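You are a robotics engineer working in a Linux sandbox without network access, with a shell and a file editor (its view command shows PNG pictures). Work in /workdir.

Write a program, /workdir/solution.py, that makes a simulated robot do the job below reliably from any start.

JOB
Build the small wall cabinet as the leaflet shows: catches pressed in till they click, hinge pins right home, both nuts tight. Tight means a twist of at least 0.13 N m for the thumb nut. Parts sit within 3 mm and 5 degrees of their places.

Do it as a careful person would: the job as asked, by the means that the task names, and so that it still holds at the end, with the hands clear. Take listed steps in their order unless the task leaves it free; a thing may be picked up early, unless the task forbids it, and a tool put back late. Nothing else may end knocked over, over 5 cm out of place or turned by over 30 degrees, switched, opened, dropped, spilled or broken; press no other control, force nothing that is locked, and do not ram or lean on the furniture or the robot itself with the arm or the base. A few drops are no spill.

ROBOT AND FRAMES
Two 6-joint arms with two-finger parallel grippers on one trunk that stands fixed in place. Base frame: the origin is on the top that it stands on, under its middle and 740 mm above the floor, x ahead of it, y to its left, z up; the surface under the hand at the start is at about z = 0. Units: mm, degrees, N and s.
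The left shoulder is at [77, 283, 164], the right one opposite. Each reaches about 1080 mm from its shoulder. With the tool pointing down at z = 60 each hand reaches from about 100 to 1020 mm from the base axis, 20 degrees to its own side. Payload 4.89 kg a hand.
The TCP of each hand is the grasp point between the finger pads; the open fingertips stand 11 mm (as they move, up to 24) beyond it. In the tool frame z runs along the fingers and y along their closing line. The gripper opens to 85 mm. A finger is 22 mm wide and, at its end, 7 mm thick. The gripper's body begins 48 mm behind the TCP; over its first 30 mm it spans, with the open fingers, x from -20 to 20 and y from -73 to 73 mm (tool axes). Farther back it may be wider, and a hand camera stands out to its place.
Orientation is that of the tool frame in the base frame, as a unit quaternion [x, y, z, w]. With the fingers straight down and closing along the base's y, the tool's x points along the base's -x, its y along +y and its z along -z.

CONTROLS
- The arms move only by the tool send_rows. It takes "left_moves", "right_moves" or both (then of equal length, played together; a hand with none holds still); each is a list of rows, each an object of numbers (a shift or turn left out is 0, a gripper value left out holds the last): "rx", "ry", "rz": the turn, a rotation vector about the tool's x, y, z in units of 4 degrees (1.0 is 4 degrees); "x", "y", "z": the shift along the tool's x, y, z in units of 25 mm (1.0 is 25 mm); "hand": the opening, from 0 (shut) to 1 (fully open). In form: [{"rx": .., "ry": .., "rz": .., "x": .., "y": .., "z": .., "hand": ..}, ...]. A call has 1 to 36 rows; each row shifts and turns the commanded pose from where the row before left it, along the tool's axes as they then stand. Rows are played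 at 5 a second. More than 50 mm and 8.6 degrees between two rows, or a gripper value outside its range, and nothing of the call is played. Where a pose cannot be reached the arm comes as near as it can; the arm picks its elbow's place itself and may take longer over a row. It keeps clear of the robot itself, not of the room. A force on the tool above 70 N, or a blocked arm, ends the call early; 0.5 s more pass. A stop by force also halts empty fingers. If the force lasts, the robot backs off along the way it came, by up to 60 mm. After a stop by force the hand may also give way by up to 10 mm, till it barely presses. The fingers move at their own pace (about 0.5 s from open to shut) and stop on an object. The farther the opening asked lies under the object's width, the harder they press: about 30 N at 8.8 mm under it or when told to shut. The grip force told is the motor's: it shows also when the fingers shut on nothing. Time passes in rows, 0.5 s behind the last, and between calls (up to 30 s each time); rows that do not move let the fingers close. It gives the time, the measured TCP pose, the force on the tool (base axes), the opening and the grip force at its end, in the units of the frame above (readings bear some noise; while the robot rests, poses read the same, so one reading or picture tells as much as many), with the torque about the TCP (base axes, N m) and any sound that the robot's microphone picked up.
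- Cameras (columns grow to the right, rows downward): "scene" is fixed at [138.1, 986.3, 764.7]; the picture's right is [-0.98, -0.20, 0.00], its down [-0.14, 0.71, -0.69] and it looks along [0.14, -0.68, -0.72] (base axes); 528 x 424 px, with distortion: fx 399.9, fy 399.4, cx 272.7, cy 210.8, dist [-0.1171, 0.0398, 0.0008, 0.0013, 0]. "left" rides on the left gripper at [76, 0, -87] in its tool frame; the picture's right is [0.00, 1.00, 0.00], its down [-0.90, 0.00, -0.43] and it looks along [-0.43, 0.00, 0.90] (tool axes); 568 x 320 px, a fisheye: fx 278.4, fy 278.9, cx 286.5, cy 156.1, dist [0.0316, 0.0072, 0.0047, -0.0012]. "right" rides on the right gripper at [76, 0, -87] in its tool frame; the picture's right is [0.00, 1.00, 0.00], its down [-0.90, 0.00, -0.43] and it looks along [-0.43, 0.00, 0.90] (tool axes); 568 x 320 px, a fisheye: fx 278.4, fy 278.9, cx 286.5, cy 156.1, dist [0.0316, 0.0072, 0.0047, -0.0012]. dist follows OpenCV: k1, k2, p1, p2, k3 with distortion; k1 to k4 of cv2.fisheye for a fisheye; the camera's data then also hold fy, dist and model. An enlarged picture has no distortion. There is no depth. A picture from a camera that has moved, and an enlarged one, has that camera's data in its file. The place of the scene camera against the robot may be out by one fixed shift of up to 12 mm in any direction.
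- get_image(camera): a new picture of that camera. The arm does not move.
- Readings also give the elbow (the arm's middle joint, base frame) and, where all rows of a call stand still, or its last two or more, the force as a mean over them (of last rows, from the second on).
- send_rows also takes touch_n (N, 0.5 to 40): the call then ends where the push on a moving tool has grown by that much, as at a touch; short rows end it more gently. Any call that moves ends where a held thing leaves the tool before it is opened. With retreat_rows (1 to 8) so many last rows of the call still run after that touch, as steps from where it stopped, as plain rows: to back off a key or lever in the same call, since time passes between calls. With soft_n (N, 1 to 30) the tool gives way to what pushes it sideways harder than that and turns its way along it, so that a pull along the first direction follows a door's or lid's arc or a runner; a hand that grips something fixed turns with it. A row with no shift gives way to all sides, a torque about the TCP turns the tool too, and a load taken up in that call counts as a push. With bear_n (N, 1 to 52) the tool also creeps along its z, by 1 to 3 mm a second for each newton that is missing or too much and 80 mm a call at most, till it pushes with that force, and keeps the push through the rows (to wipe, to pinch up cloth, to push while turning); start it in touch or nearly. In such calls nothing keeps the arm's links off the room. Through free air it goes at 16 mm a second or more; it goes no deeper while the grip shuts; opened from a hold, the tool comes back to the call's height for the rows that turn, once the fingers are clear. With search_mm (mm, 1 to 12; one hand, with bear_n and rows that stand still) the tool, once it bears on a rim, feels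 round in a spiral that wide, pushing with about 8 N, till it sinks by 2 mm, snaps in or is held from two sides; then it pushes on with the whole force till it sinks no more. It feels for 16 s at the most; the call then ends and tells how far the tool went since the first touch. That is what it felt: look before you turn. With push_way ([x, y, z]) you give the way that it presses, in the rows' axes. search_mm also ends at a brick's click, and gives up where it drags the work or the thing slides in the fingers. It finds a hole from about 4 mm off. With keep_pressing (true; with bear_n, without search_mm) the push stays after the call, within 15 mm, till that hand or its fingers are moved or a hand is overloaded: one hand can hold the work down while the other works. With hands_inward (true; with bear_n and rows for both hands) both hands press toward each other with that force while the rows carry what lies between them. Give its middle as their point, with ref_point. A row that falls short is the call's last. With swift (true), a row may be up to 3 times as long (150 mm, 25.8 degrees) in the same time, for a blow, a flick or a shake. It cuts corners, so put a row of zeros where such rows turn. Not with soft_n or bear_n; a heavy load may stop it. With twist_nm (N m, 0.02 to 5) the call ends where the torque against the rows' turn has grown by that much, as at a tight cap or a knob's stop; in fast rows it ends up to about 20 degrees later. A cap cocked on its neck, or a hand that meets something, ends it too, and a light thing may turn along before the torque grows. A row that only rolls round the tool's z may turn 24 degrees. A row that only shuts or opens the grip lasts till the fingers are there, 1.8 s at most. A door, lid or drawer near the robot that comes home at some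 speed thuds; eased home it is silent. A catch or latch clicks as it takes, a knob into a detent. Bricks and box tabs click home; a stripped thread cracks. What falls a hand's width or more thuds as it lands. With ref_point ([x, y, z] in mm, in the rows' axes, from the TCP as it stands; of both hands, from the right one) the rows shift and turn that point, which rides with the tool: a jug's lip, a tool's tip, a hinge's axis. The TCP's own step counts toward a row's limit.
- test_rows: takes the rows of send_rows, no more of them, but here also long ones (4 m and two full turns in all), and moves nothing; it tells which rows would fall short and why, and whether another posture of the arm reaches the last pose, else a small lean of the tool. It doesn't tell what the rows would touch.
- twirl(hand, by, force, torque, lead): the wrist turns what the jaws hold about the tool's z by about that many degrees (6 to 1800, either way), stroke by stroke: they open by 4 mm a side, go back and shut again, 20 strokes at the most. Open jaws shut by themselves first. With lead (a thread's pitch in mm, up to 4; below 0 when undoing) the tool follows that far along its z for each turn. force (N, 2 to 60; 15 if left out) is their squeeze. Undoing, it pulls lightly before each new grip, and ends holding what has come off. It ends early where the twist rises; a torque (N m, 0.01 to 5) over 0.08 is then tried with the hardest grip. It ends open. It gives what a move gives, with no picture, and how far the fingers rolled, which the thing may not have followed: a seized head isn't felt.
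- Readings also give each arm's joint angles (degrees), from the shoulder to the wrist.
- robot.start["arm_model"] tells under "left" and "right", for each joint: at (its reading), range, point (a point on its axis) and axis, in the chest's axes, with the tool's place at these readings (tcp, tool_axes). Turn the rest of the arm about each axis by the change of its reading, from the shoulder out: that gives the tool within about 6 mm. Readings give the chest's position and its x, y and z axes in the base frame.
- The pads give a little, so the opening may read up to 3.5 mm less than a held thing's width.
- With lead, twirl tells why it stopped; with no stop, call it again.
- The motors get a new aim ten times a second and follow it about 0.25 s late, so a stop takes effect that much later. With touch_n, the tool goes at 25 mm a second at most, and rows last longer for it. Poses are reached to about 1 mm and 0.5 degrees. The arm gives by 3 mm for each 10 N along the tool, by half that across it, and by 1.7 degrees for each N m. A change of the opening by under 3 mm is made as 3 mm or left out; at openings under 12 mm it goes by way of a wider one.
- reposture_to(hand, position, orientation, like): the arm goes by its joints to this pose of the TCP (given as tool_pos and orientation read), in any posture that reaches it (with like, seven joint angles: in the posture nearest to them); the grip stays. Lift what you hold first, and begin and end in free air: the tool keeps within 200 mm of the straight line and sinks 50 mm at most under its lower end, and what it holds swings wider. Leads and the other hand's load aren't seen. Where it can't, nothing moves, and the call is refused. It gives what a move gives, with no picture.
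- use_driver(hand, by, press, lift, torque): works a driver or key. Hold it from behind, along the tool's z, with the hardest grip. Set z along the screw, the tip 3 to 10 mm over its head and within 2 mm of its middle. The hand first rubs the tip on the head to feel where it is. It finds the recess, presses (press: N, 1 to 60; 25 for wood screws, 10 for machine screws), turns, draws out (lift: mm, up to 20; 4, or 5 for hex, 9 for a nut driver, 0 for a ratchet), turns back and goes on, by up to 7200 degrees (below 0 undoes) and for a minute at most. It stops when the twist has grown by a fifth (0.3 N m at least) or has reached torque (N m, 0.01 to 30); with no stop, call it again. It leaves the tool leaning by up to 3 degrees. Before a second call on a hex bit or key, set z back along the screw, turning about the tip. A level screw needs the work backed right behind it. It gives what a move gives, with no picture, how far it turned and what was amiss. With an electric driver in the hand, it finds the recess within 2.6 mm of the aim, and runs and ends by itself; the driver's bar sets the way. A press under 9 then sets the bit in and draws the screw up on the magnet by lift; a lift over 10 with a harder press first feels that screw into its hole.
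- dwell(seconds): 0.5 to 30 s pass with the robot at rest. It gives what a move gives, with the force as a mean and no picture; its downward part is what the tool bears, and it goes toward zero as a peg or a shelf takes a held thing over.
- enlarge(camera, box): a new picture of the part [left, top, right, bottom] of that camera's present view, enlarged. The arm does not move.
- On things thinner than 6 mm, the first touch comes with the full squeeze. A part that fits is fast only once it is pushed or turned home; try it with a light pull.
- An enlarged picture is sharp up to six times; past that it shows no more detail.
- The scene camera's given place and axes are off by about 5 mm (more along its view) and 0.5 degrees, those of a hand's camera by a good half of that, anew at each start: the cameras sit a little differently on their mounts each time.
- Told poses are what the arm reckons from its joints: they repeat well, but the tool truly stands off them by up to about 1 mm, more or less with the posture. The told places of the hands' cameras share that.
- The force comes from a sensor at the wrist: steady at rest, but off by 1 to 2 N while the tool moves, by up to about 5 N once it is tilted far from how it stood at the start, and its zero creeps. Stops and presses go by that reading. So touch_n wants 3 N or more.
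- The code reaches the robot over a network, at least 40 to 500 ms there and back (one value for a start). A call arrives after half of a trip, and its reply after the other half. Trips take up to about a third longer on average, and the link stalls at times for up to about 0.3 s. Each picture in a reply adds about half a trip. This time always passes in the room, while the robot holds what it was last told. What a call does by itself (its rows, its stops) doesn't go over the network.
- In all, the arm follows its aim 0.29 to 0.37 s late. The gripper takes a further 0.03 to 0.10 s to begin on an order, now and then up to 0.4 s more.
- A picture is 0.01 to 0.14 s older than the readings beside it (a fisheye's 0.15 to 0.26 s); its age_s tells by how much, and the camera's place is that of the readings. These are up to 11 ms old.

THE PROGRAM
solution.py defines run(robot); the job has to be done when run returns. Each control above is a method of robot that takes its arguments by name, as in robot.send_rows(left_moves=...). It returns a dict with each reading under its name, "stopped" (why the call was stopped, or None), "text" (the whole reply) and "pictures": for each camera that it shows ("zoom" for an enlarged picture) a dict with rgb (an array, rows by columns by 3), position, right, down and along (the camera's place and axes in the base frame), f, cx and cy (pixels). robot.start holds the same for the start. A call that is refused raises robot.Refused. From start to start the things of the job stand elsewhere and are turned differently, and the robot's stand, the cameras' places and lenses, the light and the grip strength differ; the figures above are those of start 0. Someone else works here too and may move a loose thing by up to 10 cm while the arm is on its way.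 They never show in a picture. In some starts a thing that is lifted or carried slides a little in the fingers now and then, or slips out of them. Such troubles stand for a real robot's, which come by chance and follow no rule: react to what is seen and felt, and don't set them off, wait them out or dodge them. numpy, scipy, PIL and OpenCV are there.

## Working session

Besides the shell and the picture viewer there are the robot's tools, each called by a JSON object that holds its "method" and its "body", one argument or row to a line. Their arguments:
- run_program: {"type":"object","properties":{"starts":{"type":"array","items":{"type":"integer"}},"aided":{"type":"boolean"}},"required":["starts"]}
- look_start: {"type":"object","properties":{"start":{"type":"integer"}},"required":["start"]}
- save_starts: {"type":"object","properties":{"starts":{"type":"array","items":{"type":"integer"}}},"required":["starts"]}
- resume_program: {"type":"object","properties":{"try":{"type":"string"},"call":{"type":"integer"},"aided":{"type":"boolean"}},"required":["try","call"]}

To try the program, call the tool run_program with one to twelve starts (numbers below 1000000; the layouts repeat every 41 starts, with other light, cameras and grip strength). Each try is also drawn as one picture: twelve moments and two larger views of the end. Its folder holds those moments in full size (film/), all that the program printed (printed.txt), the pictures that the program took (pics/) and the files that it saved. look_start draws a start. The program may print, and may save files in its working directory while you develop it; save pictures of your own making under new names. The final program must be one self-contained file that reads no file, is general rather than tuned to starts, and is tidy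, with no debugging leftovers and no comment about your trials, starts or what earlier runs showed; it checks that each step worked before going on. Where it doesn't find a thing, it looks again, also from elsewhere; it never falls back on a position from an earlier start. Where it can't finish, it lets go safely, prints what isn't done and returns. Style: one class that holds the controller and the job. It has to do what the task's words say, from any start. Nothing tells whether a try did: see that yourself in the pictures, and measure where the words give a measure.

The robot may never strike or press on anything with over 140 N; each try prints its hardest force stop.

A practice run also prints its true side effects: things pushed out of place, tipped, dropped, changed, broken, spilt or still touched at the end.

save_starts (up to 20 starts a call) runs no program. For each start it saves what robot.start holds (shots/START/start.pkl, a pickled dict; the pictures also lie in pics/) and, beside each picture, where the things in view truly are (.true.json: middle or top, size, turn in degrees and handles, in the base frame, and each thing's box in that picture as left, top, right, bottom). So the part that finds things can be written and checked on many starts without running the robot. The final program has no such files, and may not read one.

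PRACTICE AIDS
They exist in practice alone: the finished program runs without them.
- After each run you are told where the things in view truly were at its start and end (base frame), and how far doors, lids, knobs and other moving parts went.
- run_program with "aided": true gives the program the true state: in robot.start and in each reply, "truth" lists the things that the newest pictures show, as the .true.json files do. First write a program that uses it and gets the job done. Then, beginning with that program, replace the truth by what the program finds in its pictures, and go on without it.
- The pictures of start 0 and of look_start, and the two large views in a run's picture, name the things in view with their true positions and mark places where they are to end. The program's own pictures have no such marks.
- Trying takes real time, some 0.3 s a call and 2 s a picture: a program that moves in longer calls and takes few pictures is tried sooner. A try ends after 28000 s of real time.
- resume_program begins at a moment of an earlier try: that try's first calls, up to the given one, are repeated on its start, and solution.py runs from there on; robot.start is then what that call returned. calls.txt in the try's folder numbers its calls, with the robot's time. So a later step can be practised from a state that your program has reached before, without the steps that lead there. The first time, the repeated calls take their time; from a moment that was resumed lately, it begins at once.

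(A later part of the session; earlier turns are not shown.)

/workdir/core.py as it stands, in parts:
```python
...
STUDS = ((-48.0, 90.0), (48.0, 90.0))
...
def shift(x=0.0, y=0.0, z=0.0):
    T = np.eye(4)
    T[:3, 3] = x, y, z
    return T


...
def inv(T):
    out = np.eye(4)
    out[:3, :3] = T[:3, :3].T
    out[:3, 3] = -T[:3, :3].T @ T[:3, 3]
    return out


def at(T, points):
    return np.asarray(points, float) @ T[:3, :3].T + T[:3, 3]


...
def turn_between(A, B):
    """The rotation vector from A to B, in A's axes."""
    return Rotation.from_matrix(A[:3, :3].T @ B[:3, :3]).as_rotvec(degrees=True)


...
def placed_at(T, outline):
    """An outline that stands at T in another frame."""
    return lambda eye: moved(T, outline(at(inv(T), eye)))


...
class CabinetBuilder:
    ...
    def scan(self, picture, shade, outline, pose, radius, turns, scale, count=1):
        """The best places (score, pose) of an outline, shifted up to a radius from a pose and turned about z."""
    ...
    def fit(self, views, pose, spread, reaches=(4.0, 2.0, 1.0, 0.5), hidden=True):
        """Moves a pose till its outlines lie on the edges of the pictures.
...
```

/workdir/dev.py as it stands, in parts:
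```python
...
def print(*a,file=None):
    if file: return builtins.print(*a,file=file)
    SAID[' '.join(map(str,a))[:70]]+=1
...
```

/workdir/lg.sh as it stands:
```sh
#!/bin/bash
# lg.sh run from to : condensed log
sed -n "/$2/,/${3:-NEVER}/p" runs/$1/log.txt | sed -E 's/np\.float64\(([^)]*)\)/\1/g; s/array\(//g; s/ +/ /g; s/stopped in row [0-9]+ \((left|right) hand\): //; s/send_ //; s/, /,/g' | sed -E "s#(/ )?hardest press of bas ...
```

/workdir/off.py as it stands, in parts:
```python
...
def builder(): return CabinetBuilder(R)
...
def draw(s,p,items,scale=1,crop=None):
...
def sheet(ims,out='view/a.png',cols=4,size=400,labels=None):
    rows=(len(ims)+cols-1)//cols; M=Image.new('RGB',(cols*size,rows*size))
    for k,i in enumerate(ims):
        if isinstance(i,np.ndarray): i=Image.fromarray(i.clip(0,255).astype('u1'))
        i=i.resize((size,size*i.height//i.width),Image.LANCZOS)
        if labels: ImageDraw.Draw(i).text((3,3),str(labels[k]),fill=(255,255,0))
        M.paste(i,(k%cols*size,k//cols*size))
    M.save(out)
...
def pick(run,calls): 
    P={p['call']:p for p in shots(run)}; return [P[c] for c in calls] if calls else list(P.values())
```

```bash
cd /workdir && cat show.py; W=200 ./lg.sh 037_start395 "== looking" "== catch 1" | grep -v " test " | head -30; W=200 ./lg.sh 037_start395 "== divider" "== end" | grep -E "slots|rim|pick|short|cabinet" | awk 'NR>60' | grep -v "^ " | cut -c1-70 | awk '/short/{if(s++)next} !/short/{s=0} {print}' | head -90; python3 show.py 2 700 037_start395:194,254,267,342
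```

```text
from off import *
# show.py cols size run:calls ...
ims=[];labs=[]
for a in sys.argv[3:]:
    run,_,c=a.partition(':'); raw=run.endswith('!'); run=glob.glob('runs/'+run.rstrip('!'))[0]
    for p in pick(run,[int(x) for x in c.split(',') if x]): ims.append(p['rgb'] if raw else overlay(p)); labs.append('%s #%d %s'%(run[5:],p['call'],p['tag']))
sheet(ims,cols=int(sys.argv[1]),size=int(sys.argv[2]),labels=labs)
== looking over the table at call 1,1 s,cpu 1
#34 cabinet 0.87 1.0 [398.38 80.89 0. ] -97.98
#40 mount left 0.95 [ 0.46 -4.74 -2.35] [-0.1 -0.11 0.01]
#40 cabinet 0.86 1.0 [397.66 75.54 0.13] -98.03
#45 cabinet 0.76 1.0 [398.02 74.41 0. ] -98.1
#51 mount right 0.61 [-0.78 0.69 5.34] [ 0.25 0.03 -0.06]
#51 cabinet 0.86 1.0 [397.72 75.29 -0.52] -98.05
== making room at call 52,110 s,cpu 92
#52 room -274.7
== catch 1 at call 53,111 s,cpu 92
#565 cabinet 0.84 0.93 [399.18 78.38 -0.5 ] -97.98
#566 slots right [(0.03,1.0),(-0.17,1.0)]
#571 pick divider left 782 lean 0 at [-0. 0. 31.]
#583 cabinet 0.81 0.98 [398.75 77.41 -0.04] -97.96
#587 rim 2.0 [ -0.41 0.02 -77.1 ]
#589 short 42.2 [ -0.06 -0.33 -42.2 ]
#617 cabinet 0.83 0.91 [399.31 78.35 -0.58] -97.97
#618 slots right [(-0.61,1.0),(0.25,1.0)]
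#637 cabinet 0.84 0.92 [399.17 78.43 -0.43] -97.97
#638 slots right [(0.08,1.0),(0.17,1.0)]
#640 pick divider right 747 lean 0 at [-0. 0. 31.]
#651 cabinet 0.81 0.98 [398.54 77.37 -0.51] -97.96
#655 rim 1.5 [ 0.15 -0.15 -77.37]
#657 short 43.27 [ 1.05 -0.18 -43.27]
#687 cabinet 0.83 0.91 [399.34 78.4 -0.53] -97.99
#688 slots right [(0.08,1.0),(-0.52,1.0)]
#709 cabinet 0.83 0.89 [399.52 79.73 -0.49] -97.99
#710 slots right [(0.13,1.0),(-0.08,1.0)]
#715 pick divider left 751 lean 0 at [-0. 0. 31.]
#726 cabinet 0.82 0.98 [399.17 79.69 -0.17] -97.97
#730 rim 1.5 [ -0.01 -0.19 -76.75]
#732 short 42.05 [ 0.48 -0.33 -42.05]
#759 cabinet 0.83 0.9 [400.22 79.8 -0.7 ] -97.97
#760 slots right [(-0.12,1.0),(-0.33,1.0)]
#762 pick divider right 687 lean 0 at [-0. 0. 31.]
#773 cabinet 0.82 0.98 [400.01 79.85 -0.57] -97.99
#779 rim 1.5 [ 0.02 0.34 -77.13]
#781 short 44.33 [ -0.04 0.25 -44.33]
#810 cabinet 0.84 0.91 [400.12 79.9 -0.57] -97.96
#811 slots right [(0.01,1.0),(-0.04,1.0)]
#815 pick divider left 685 lean 0 at [-0. 0. 31.]
#826 cabinet 0.8 0.94 [399.27 78.52 -0.26] -98.2
#832 rim 1.1 [ 0.37 0.54 -77.74]
#833 short 42.94 [ -0.23 0.41 -42.94]
#861 cabinet 0.83 0.9 [400.13 79.91 -0.42] -97.93
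#862 slots right [(0.26,1.0),(-0.54,1.0)]
#880 cabinet 0.83 0.91 [400. 80.15 -0.5 ] -97.89
#881 slots right [(0.64,1.0),(0.23,1.0)]
#898 cabinet 0.84 0.91 [400.19 80.54 -0.57] -97.95
#899 slots right [(0.37,1.0),(0.12,1.0)]
#901 pick divider right 654 lean 0 at [-0. 0. 31.]
#913 cabinet 0.81 0.97 [399.43 79.39 -0.37] -97.9
#918 rim 0.9 [ 0.11 0.38 -77.24]
#919 short 43.24 [ 0.59 0.49 -43.23]
#946 cabinet 0.83 0.9 [400.32 80.67 -0.48] -97.94
#947 slots right [(0.02,1.0),(-0.02,1.0)]
#952 pick divider left 651 lean 0 at [-0. 0. 31.]
#963 cabinet 0.81 0.97 [400.17 80.53 0.07] -97.92
#968 rim 1.3 [ 0.16 -0.21 -76.74]
#970 short 42.34 [ 0.87 -0.21 -42.34]
#998 cabinet 0.82 0.9 [400.76 80.97 -0.38] -97.84
#999 slots right [(-0.11,1.0),(-0.46,1.0)]
#1020 cabinet 0.83 0.91 [401.28 81.34 -0.72] -97.83
#1021 slots right [(-0.34,1.0),(-0.15,1.0)]
#1023 pick divider right 597 lean 0 at [-0. 0. 31.]
#1036 cabinet 0.82 0.98 [401.43 81.08 -0.54] -97.86
#1040 rim 1.0 [ -0.37 -0.18 -77.2 ]
#1041 short 43.2 [ 0.28 -0.18 -43.2 ]
#1069 cabinet 0.83 0.91 [401.89 81.92 -0.43] -97.73
#1070 slots right [(0.03,1.0),(-0.15,1.0)]
#1075 pick divider left 604 lean 0 at [-0. 0. 31.]
#1090 cabinet 0.8 0.96 [401.55 80.81 -0.13] -97.71
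#1096 rim 2.1 [ 0.67 0.19 -76.7 ]
#1098 short 42.8 [ 1.03 0.41 -42.79]
#1125 cabinet 0.83 0.91 [402.13 81.59 -0.45] -97.73
#1126 slots right [(-0.03,1.0),(0.22,1.0)]
#1128 pick divider right 569 lean 0 at [-0. 0. 31.]
#1142 cabinet 0.81 0.98 [401.13 80.57 -0.49] -97.74
#1146 rim 1.2 [ 0.71 0.57 -76.85]
#1148 short 42.85 [ 0.45 -0.11 -42.85]
#1173 cabinet 0.83 0.89 [402.19 81.71 -0.49] -97.77
#1174 slots right [(-0.34,1.0),(-0.74,1.0)]
#1193 cabinet 0.83 0.9 [402.04 82.05 -0.68] -97.77
#1194 slots right [(-0.3,1.0),(0.03,1.0)]
#1198 pick divider left 564 lean 0 at [-0. 0. 31.]
#1211 cabinet 0.81 0.97 [402.25 81.93 -0.02] -97.74
#1216 rim 1.7 [ 0.4 -0.12 -77.4 ]
#1218 short 42.5 [ 0.42 0.29 -42.5 ]
```

View /workdir/view/a.png

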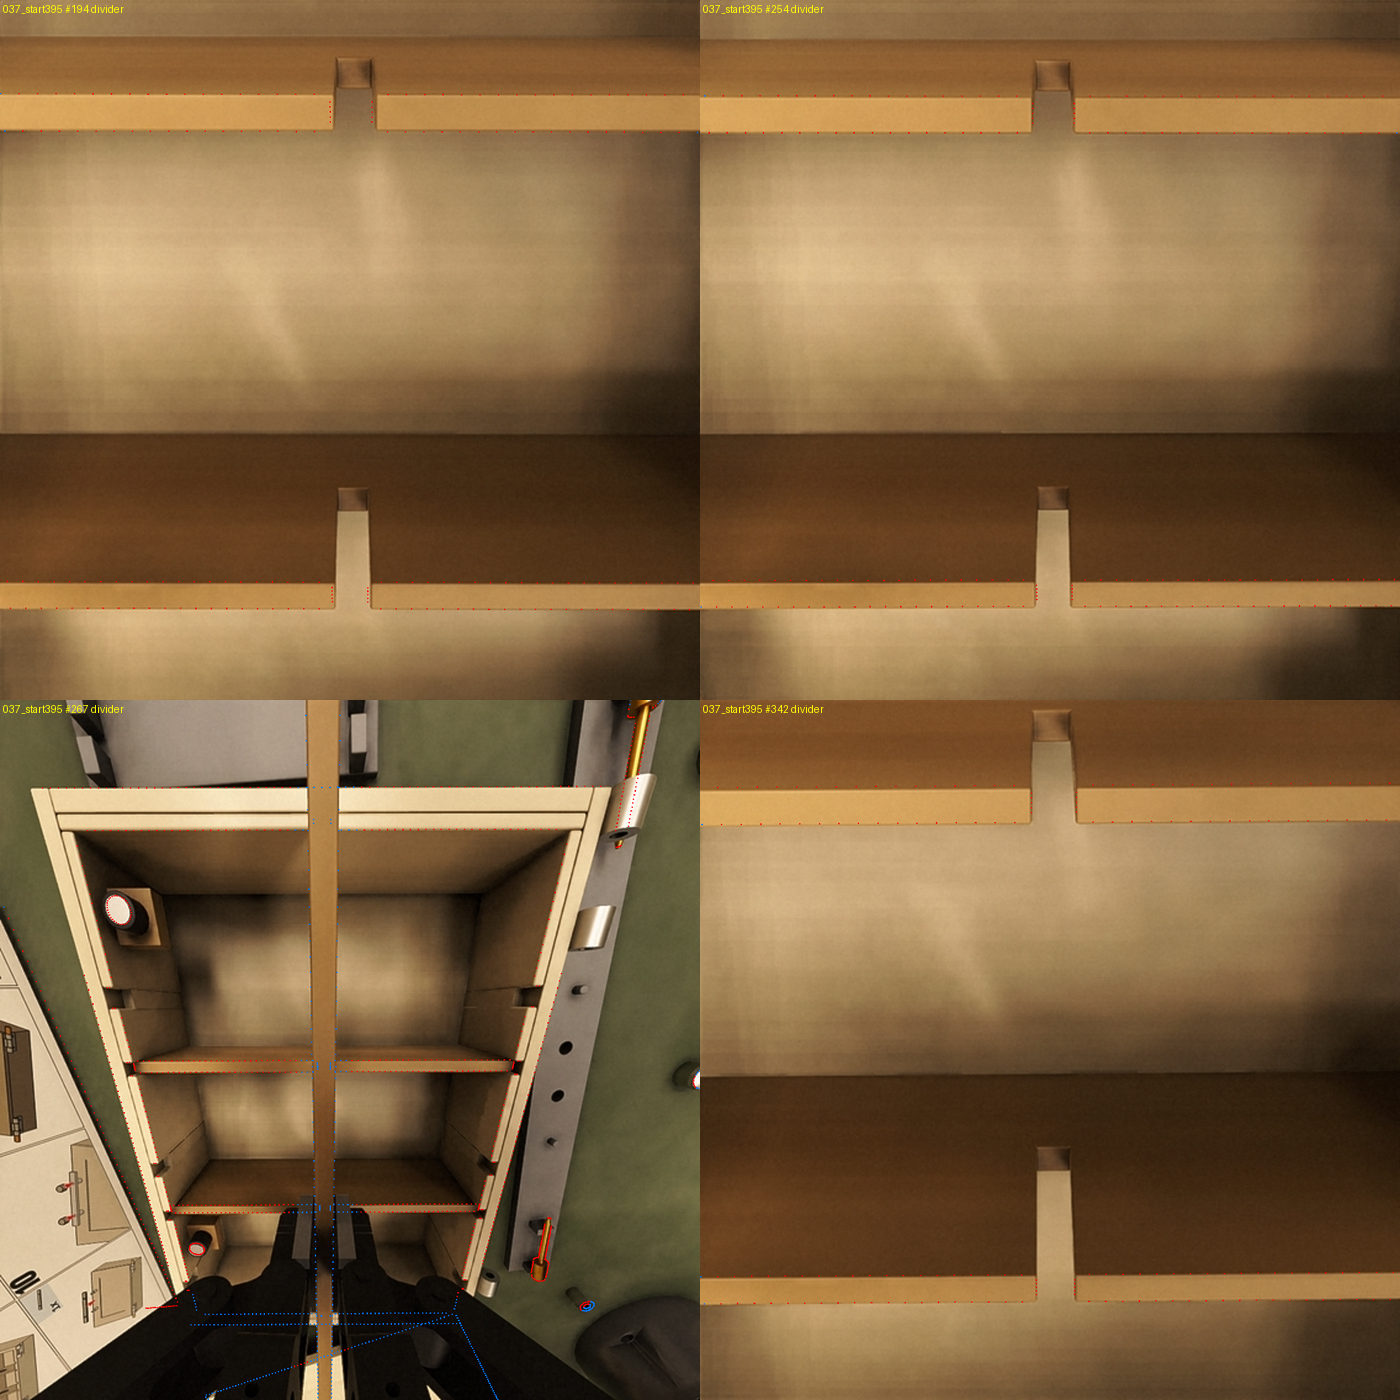

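```bash
cd /workdir && python3 show.py 2 700 037_start395:257,347,398 037_start398:245; cat rp.py off.py
```

```text
from off import *
def load(run,label,left=None,right=None):
    s=builder(); s.state=dict(s.state); s.__dict__.update(pickle.load(open('runs/%s/state_%s.pkl'%(run,label),'rb')))
    for h,T in(('left',left),('right',right)): put(s,h,s.parked(h) if T is None else T)
    return s
def put(s,h,T): s.state[h+'_tool_pos']=T[:3,3].copy(); s.state[h+'_orientation']=Rotation.from_matrix(T[:3,:3]).as_quat()
import glob, pickle, os, sys, json
import numpy as np, cv2
from PIL import Image, ImageDraw
from core import *
np.set_printoptions(precision=2, suppress=True, linewidth=170)
class R: start=pickle.load(open('/workdir/shots/9/start.pkl','rb'))
def builder(): return CabinetBuilder(R)
def shots(run):
    fs=sorted(glob.glob(run+'/p[0-9]*.pkl'),key=lambda f:int(os.path.basename(f)[1:-4])); ims=sorted(glob.glob(run+'/pics/*zoom.png'),key=lambda f:int(os.path.basename(f).split('_')[0]))
    out=[]
    for f,i in zip(fs,ims[len(ims)-len(fs):]):
        p=pickle.load(open(f,'rb')); p['rgb']=np.array(Image.open(i).convert('RGB'),np.float32); p['file']=i; out.append(p)
        if 'free' in p: p['free']=np.unpackbits(p['free']).reshape(568,568)
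        else:
            s=builder(); s.state=dict(s.state); h=p['hand']; o=OTHER[h]; s.state[h+'_gripper_width']=p['width']; T=s.parked(o)
            s.state[o+'_tool_pos']=T[:3,3]; s.state[o+'_orientation']=Rotation.from_matrix(T[:3,:3]).as_quat(); p['free']=s.free_view(p,False)
    return out
def draw(s,p,items,scale=1,crop=None):
    im=Image.fromarray(p['rgb'].astype('u1')).resize((568*scale,568*scale),Image.BICUBIC); d=ImageDraw.Draw(im); allp=[]
    for T,outline,*col in items:
        Tc=inv(s.camera(p))@T; e=outline(inv(Tc)[:3,3]); P=at(Tc,e[:,:3]); ok=s.in_sight(p,P)
        for (u,v),o in zip((s.project(p,P)+.5)*scale-.5,ok):
            d.ellipse([u-.6,v-.6,u+.6,v+.6],fill=(col[0] if col else (255,0,0)) if o else (0,120,255)); allp.append((u,v))
    if crop:
        a=np.array(allp); c=(a.min(0)+a.max(0))/2; im=im.crop((c[0]-crop,c[1]-crop,c[0]+crop,c[1]+crop))
    return im
def sheet(ims,out='view/a.png',cols=4,size=400,labels=None):
    rows=(len(ims)+cols-1)//cols; M=Image.new('RGB',(cols*size,rows*size))
    for k,i in enumerate(ims):
        if isinstance(i,np.ndarray): i=Image.fromarray(i.clip(0,255).astype('u1'))
        i=i.resize((size,size*i.height//i.width),Image.LANCZOS)
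        if labels: ImageDraw.Draw(i).text((3,3),str(labels[k]),fill=(255,255,0))
        M.paste(i,(k%cols*size,k//cols*size))
    M.save(out)
def truth_cab(p):
    c=[t for t in p['truth'] if t['name']=='small cabinet'][0]
    return frame((*c['centre'][:2],0),c['yaw'])@shift(0,6.75,0)
def overlay(p,names=None,scale=2):
    s=builder(); s.mount[p['hand']]=p['mount']; items=[]
    for n,pose,seat,in_hand,held in p['things']:
        if KINDS[n].outline and (names is None or n in names): items.append((p['tool']@in_hand if held else pose,KINDS[n].outline,(0,255,0) if held else (255,0,0)))
    return draw(s,p,items,scale)
def pick(run,calls): 
    P={p['call']:p for p in shots(run)}; return [P[c] for c in calls] if calls else list(P.values())
```

View /workdir/view/a.png

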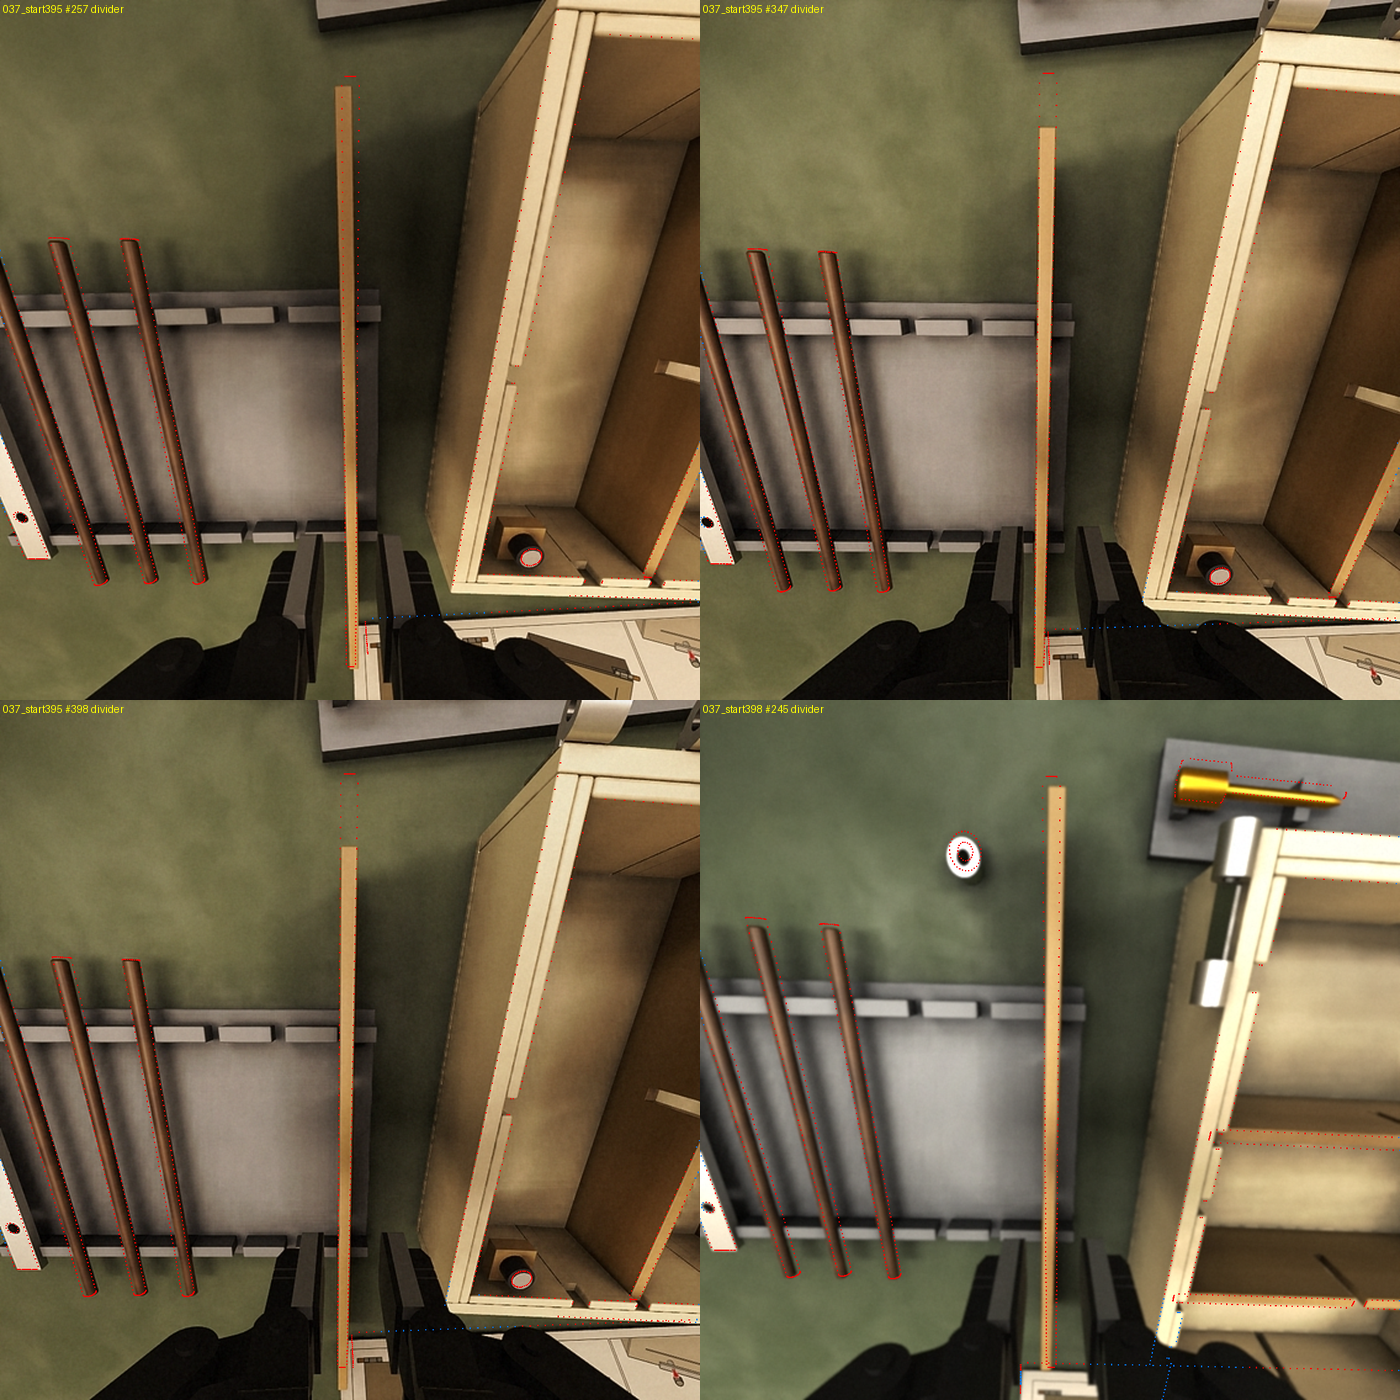

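```bash
cd /workdir && python3 show.py 2 700 037_start398:395,403,411,426; grep -h "held door" runs/03[4-7]*/log.txt | awk '{print $4}' | sort | uniq -c | tr '\n' ';'
```

```text
      1 0.51;      6 0.52;      6 0.53;      3 0.54;      1 0.7;      1 0.78;      1 0.81;      2 0.82;      1 0.83;      5 0.84;      1 0.86;      8 0.87;      5 0.88;      4 0.89;     10 0.9;      7 0.91;      7 0.92;     17 0.93;     22 0.94;     33 0.95;     16 0.96;      8 0.97;      4 0.98;      1 0.99;
```

View /workdir/view/a.png

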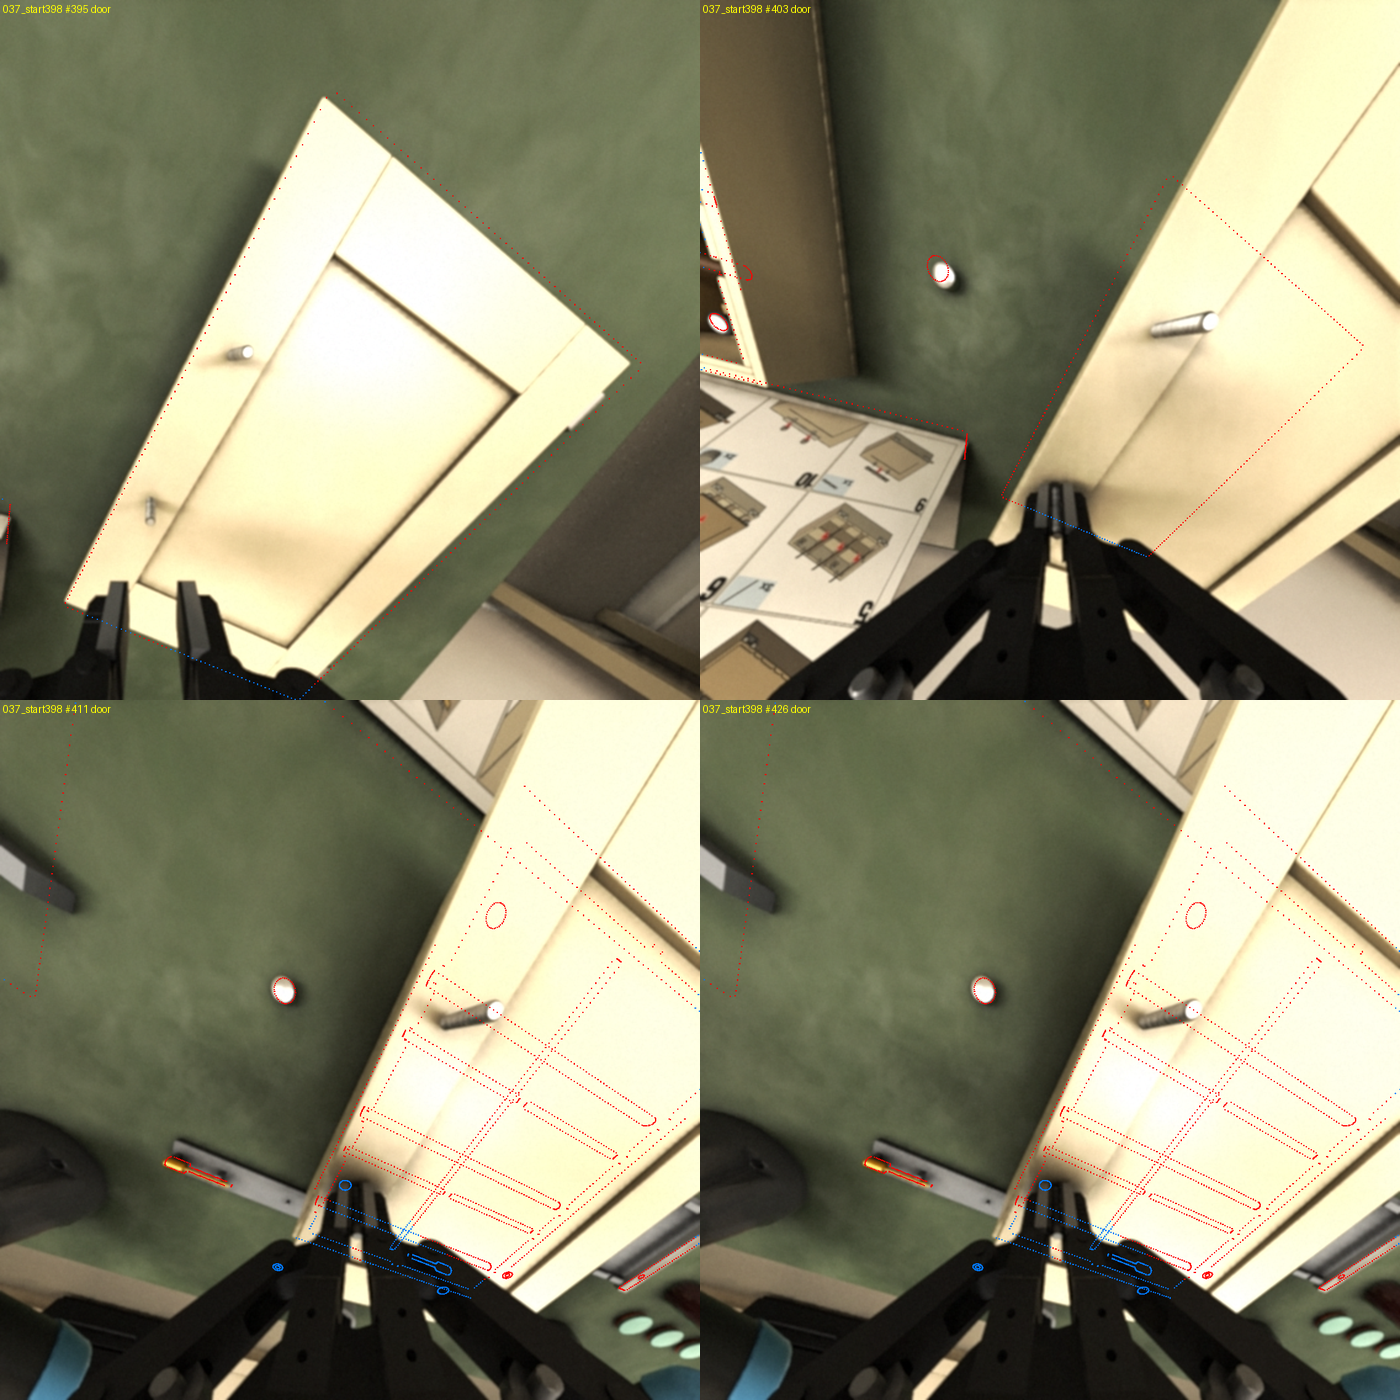

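```bash
cd /workdir && cat > t19.py <<'EOF'
from off import *
def fits(s,picture,in_hand,slids=(-5,0,5,10),spread=(0.3, 0.3, 0.5, 0.6, 0.6, 2)):
    stud = shift(*at(inv(in_hand), (0, 0, 18)))
    stud = shift(*at(inv(in_hand),(0,0,0))[:2],18) if 0 else stud
    known = picture["tool"] @ in_hand @ stud
    views = [(picture, lightness, placed_at(inv(stud), face_outline)),
             (picture, lightness, placed_at(inv(stud) @ shift(-stud[0, 3], STUDS[0][1]), stud_outline))]
    out=[]
    for slid in slids:
        sc, pose = s.scan(picture, lightness, placed_at(inv(stud), door_outline), known @ shift(z=-slid), 0.1, np.arange(-20, 20.1), 1.5)[0]
        T,sh=s.fit(views, pose, spread, (3, 1.5, 0.7, 0.4)); ch=inv(known)@T
        print('  slid',slid,'scan %.2f'%sc,'share %.2f'%sh,ch[:3,3],turn_between(np.eye(4),ch)); out.append((T@inv(stud),sh))
    return out
if __name__=='__main__':
  P=pick('runs/037_start398',[403,411]); ims=[]
  ih=[t[3] for t in P[0]['things'] if t[0]=='door'][0]
  for p in P:
    s=builder(); s.mount[p['hand']]=p['mount']; print(p['call'], at(inv(ih),(0,0,18)))
    o=fits(s,p,ih)
    for k in(1,2): ims.append(draw(s,p,[(o[k][0],face_outline),(o[k][0]@shift(48,90),stud_outline)],2))
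  sheet(ims,cols=2,size=800)
EOF
python3 t19.py
```

```text
403 [-47.97  90.02  20.07]
  slid -5 scan 0.20 share 0.35 [0.08 0.   4.92] [0.17 0.23 1.91]
  slid 0 scan 0.27 share 0.42 [0.17 0.05 0.13] [-0.24  0.06  1.76]
  slid 5 scan 0.45 share 0.70 [ 0.15 -0.05 -4.65] [-0.25 -0.39  1.9 ]
  slid 10 scan 0.35 share 0.20 [ -0.16  -0.05 -10.07] [ 0.13  0.09 -1.39]
411 [-47.97  90.02  20.07]
  slid -5 scan 0.13 share 0.28 [0.12 0.06 4.9 ] [ 0.78 -0.06  5.34]
  slid 0 scan 0.34 share 0.34 [0.14 0.04 0.05] [-0.62  0.12  5.34]
  slid 5 scan 0.49 share 0.52 [ 0.14  0.04 -4.85] [-0.03 -0.61  5.4 ]
  slid 10 scan 0.29 share 0.11 [ 0.05  0.03 -9.97] [0.01 0.06 5.88]
```

View /workdir/view/a.png

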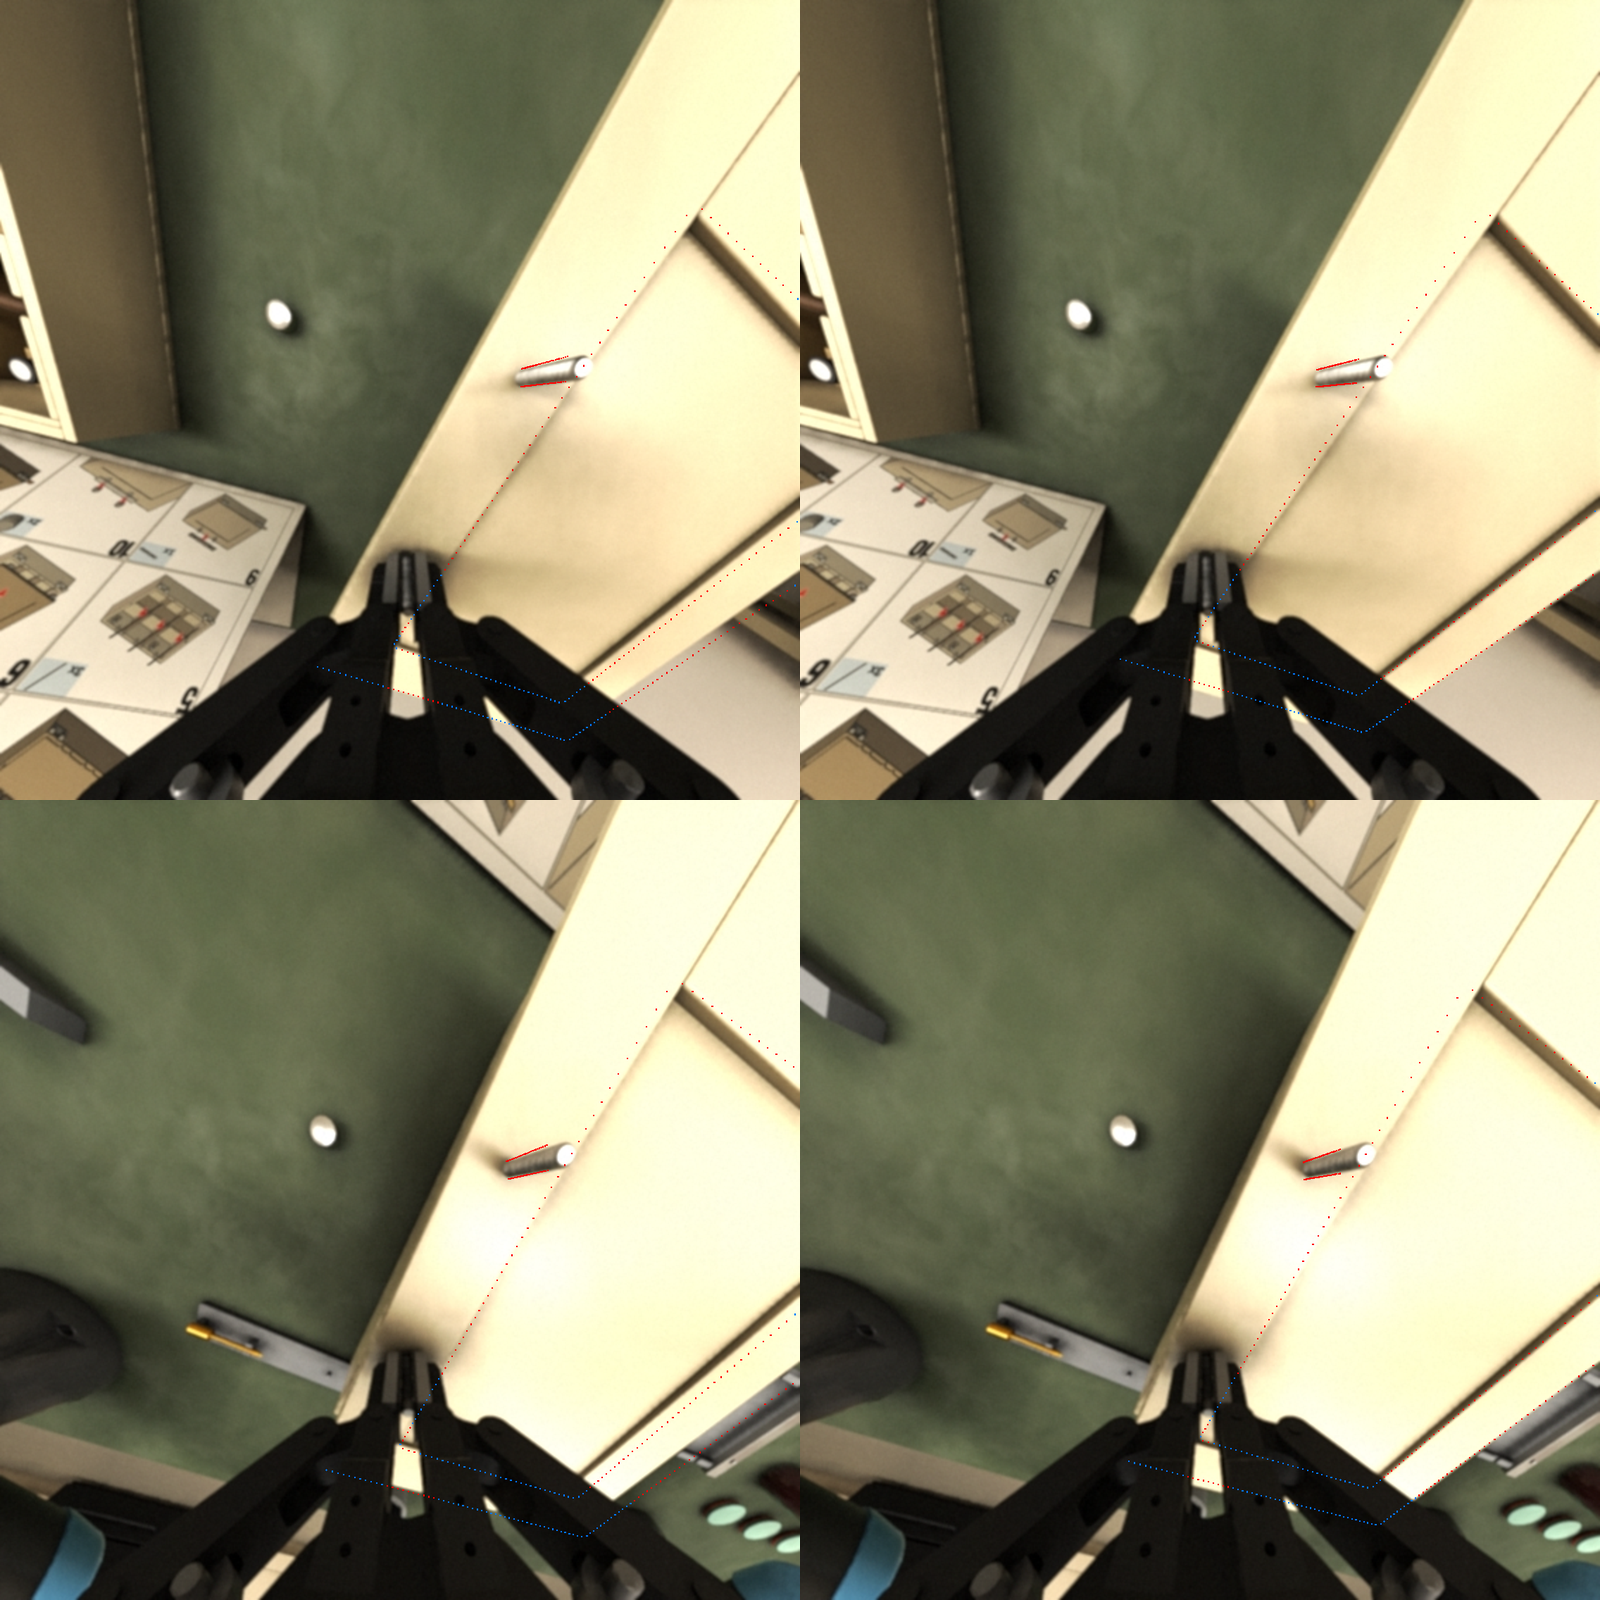

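```bash
cd /workdir && cat > t20.py <<'EOF'
from t19 import *
P=pick('runs/037_start398',[403,411])
ih=[t[3] for t in P[0]['things'] if t[0]=='door'][0]; ims=[]
for p in P:
    s=builder(); s.mount[p['hand']]=p['mount']
    for sp in[(0.3,0.3,2,1.5,1.5,2),(1,1,3,2,2,2)]:
        print(p['call'],sp); o=fits(s,p,ih,(0,2.5,5,7.5),sp)
        T=max(o,key=share_of)[0]; ims.append(draw(s,p,[(T,panelled_outline),(T@shift(48,90),stud_outline)],2))
sheet(ims,cols=2,size=800)
EOF
python3 t20.py; grep -h "held door" runs/03[4-7]*/log.txt | awk '$4<0.9' | head -40; grep -h " mount " runs/037_start398/log.txt
```

```text
403 (0.3, 0.3, 2, 1.5, 1.5, 2)
  slid 0 scan 0.27 share 0.73 [ 0.2   0.19 -1.16] [0.67 0.28 1.68]
  slid 2.5 scan 0.41 share 0.71 [ 0.15  0.07 -3.26] [ 0.16 -0.29  1.85]
  slid 5 scan 0.45 share 0.71 [ 0.13  0.01 -3.68] [ 0.04 -0.35  1.9 ]
  slid 7.5 scan 0.33 share 0.60 [-0.1  -0.02 -5.13] [-0.41  1.52 -1.65]
403 (1, 1, 3, 2, 2, 2)
  slid 0 scan 0.27 share 0.94 [ 1.2   1.49 -0.42] [0.81 0.62 0.05]
  slid 2.5 scan 0.41 share 0.94 [ 1.24  1.43 -0.59] [0.77 0.59 0.05]
  slid 5 scan 0.45 share 0.94 [ 1.33  1.27 -1.02] [0.67 0.52 0.08]
  slid 7.5 scan 0.33 share 0.69 [-1.84 -0.18 -4.58] [-0.21  0.7  -0.14]
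411 (0.3, 0.3, 2, 1.5, 1.5, 2)
  slid 0 scan 0.34 share 0.42 [ 0.11  0.05 -1.53] [-1.03 -0.11  5.38]
  slid 2.5 scan 0.42 share 0.56 [ 0.14  0.11 -3.26] [ 0.42 -0.61  5.4 ]
  slid 5 scan 0.49 share 0.57 [ 0.13  0.04 -3.83] [ 0.3  -0.83  5.49]
  slid 7.5 scan 0.33 share 0.53 [ 0.11 -0.   -4.83] [-0.   -0.96  5.52]
411 (1, 1, 3, 2, 2, 2)
  slid 0 scan 0.34 share 0.61 [ 1.1   1.44 -2.14] [-1.2  -0.07  3.65]
  slid 2.5 scan 0.42 share 0.88 [ 1.73  1.54 -1.38] [0.74 0.5  3.31]
  slid 5 scan 0.49 share 0.90 [ 1.77  1.77 -1.88] [0.55 0.61 3.08]
  slid 7.5 scan 0.33 share 0.83 [ 1.91  0.11 -3.69] [ 0.36 -0.2   4.2 ]
#314   held door 0.82 [-0.22  0.14 -0.49] [0.62 0.26 0.3 ]
#321   held door 0.87 [ 0.01  0.12 -0.32] [ 0.15 -0.32  4.36]
#323   held door 0.89 [ 0.14 -0.01  0.22] [ 0.07 -0.34  0.21]
#726   held door 0.84 [ 0.08  0.18 -0.03] [ 0.44  0.87 -6.81]
#349   held door 0.82 [ 0.02  0.1  -0.29] [ 0.62 -0.29 -0.46]
#282   held door 0.84 [ 0.18  0.07 -0.04] [ 0.55 -0.36 -0.03]
#297   held door 0.88 [ 0.16  0.08 -0.22] [ 0.42  0.95 -7.35]
#407   held door 0.84 [ 0.07  0.15 -0.06] [ 0.77 -0.18 -0.38]
#414   held door 0.87 [ 0.16  0.19 -0.4 ] [ 0.27  0.75 -5.67]
#414   held door 0.86 [ 0.15  0.14 -0.1 ] [ 0.42  0.72 -5.72]
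#312   held door 0.87 [-0.38  0.31 -0.11] [ 0.7  -0.21 -0.24]
#319   held door 0.88 [-0.16  0.32 -0.21] [ 0.36  1.01 -7.65]
#321   held door 0.78 [-0.09 -0.06 -4.02] [-1.87 -3.7  -1.64]
#293   held door 0.87 [-0.37  0.   -0.21] [0.79 0.19 0.33]
#309   held door 0.87 [-0.06  0.11 -0.01] [ 0.15 -0.23  1.48]
#311   held door 0.87 [-0.08  0.11 -0.01] [ 0.01 -0.01  0.07]
#319   held door 0.87 [-0.07  0.16 -0.12] [-0.31  0.56 -0.33]
#327   held door 0.87 [-0.08  0.12 -0.  ] [-0.   -0.16  0.27]
#335   held door 0.88 [ 0.12  0.36 -0.54] [0.7  0.28 0.41]
#400   held door 0.84 [-0.05  0.08 -0.14] [ 0.75 -0.31 -0.28]
#321   held door 0.88 [0.08 0.1  0.  ] [ 0.75 -0.32 -0.15]
#443   held door 0.83 [ 0.16  0.09 -0.19] [ 0.83 -0.36 -0.49]
#378   held door 0.81 [-0.15  0.2  -0.04] [ 0.81 -0.33 -0.15]
#344   held door 0.88 [-0.23  0.06  0.05] [ 0.24 -0.37  2.58]
#346   held door 0.89 [-0.23  0.07  0.03] [ 0.03 -0.04  0.18]
#370   held door 0.84 [ 0.05  0.12 -0.25] [ 0.53 -0.25 -0.13]
#387   held door 0.89 [-0.23  0.08  0.27] [-0.86 -1.44 -3.93]
#391   held door 0.89 [-0.29  0.12  0.03] [ 0.06 -0.01 -0.05]
#403   held door 0.7 [ 0.15 -0.05 -4.65] [-0.25 -0.39  1.9 ]
#411   held door 0.53 [0.13 0.06 0.04] [ 0.28 -0.38  3.5 ]
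#412   held door 0.52 [ 0.11  0.09 -0.03] [ 0.22 -0.37  3.5 ]
#413   held door 0.54 [0.14 0.05 0.06] [ 0.27 -0.37  3.56]
#414   held door 0.51 [0.13 0.08 0.  ] [ 0.24 -0.37  3.55]
#415   held door 0.52 [0.14 0.05 0.08] [ 0.27 -0.34  3.6 ]
#416   held door 0.52 [0.14 0.06 0.06] [ 0.26 -0.37  3.61]
#417   held door 0.53 [0.14 0.08 0.02] [ 0.25 -0.37  3.61]
#418   held door 0.53 [0.14 0.06 0.05] [ 0.26 -0.38  3.65]
#419   held door 0.53 [0.14 0.08 0.03] [ 0.25 -0.39  3.65]
#420   held door 0.52 [0.14 0.09 0.01] [ 0.24 -0.38  3.66]
#421   held door 0.53 [0.14 0.07 0.04] [ 0.25 -0.38  3.69]
#40 mount left 0.67 [ 3.98 -0.    3.42] [-0.45  0.11  0.15]
#51 mount right 0.57 [-1.13 -2.27  4.52] [-0.05  0.19  0.06]
```

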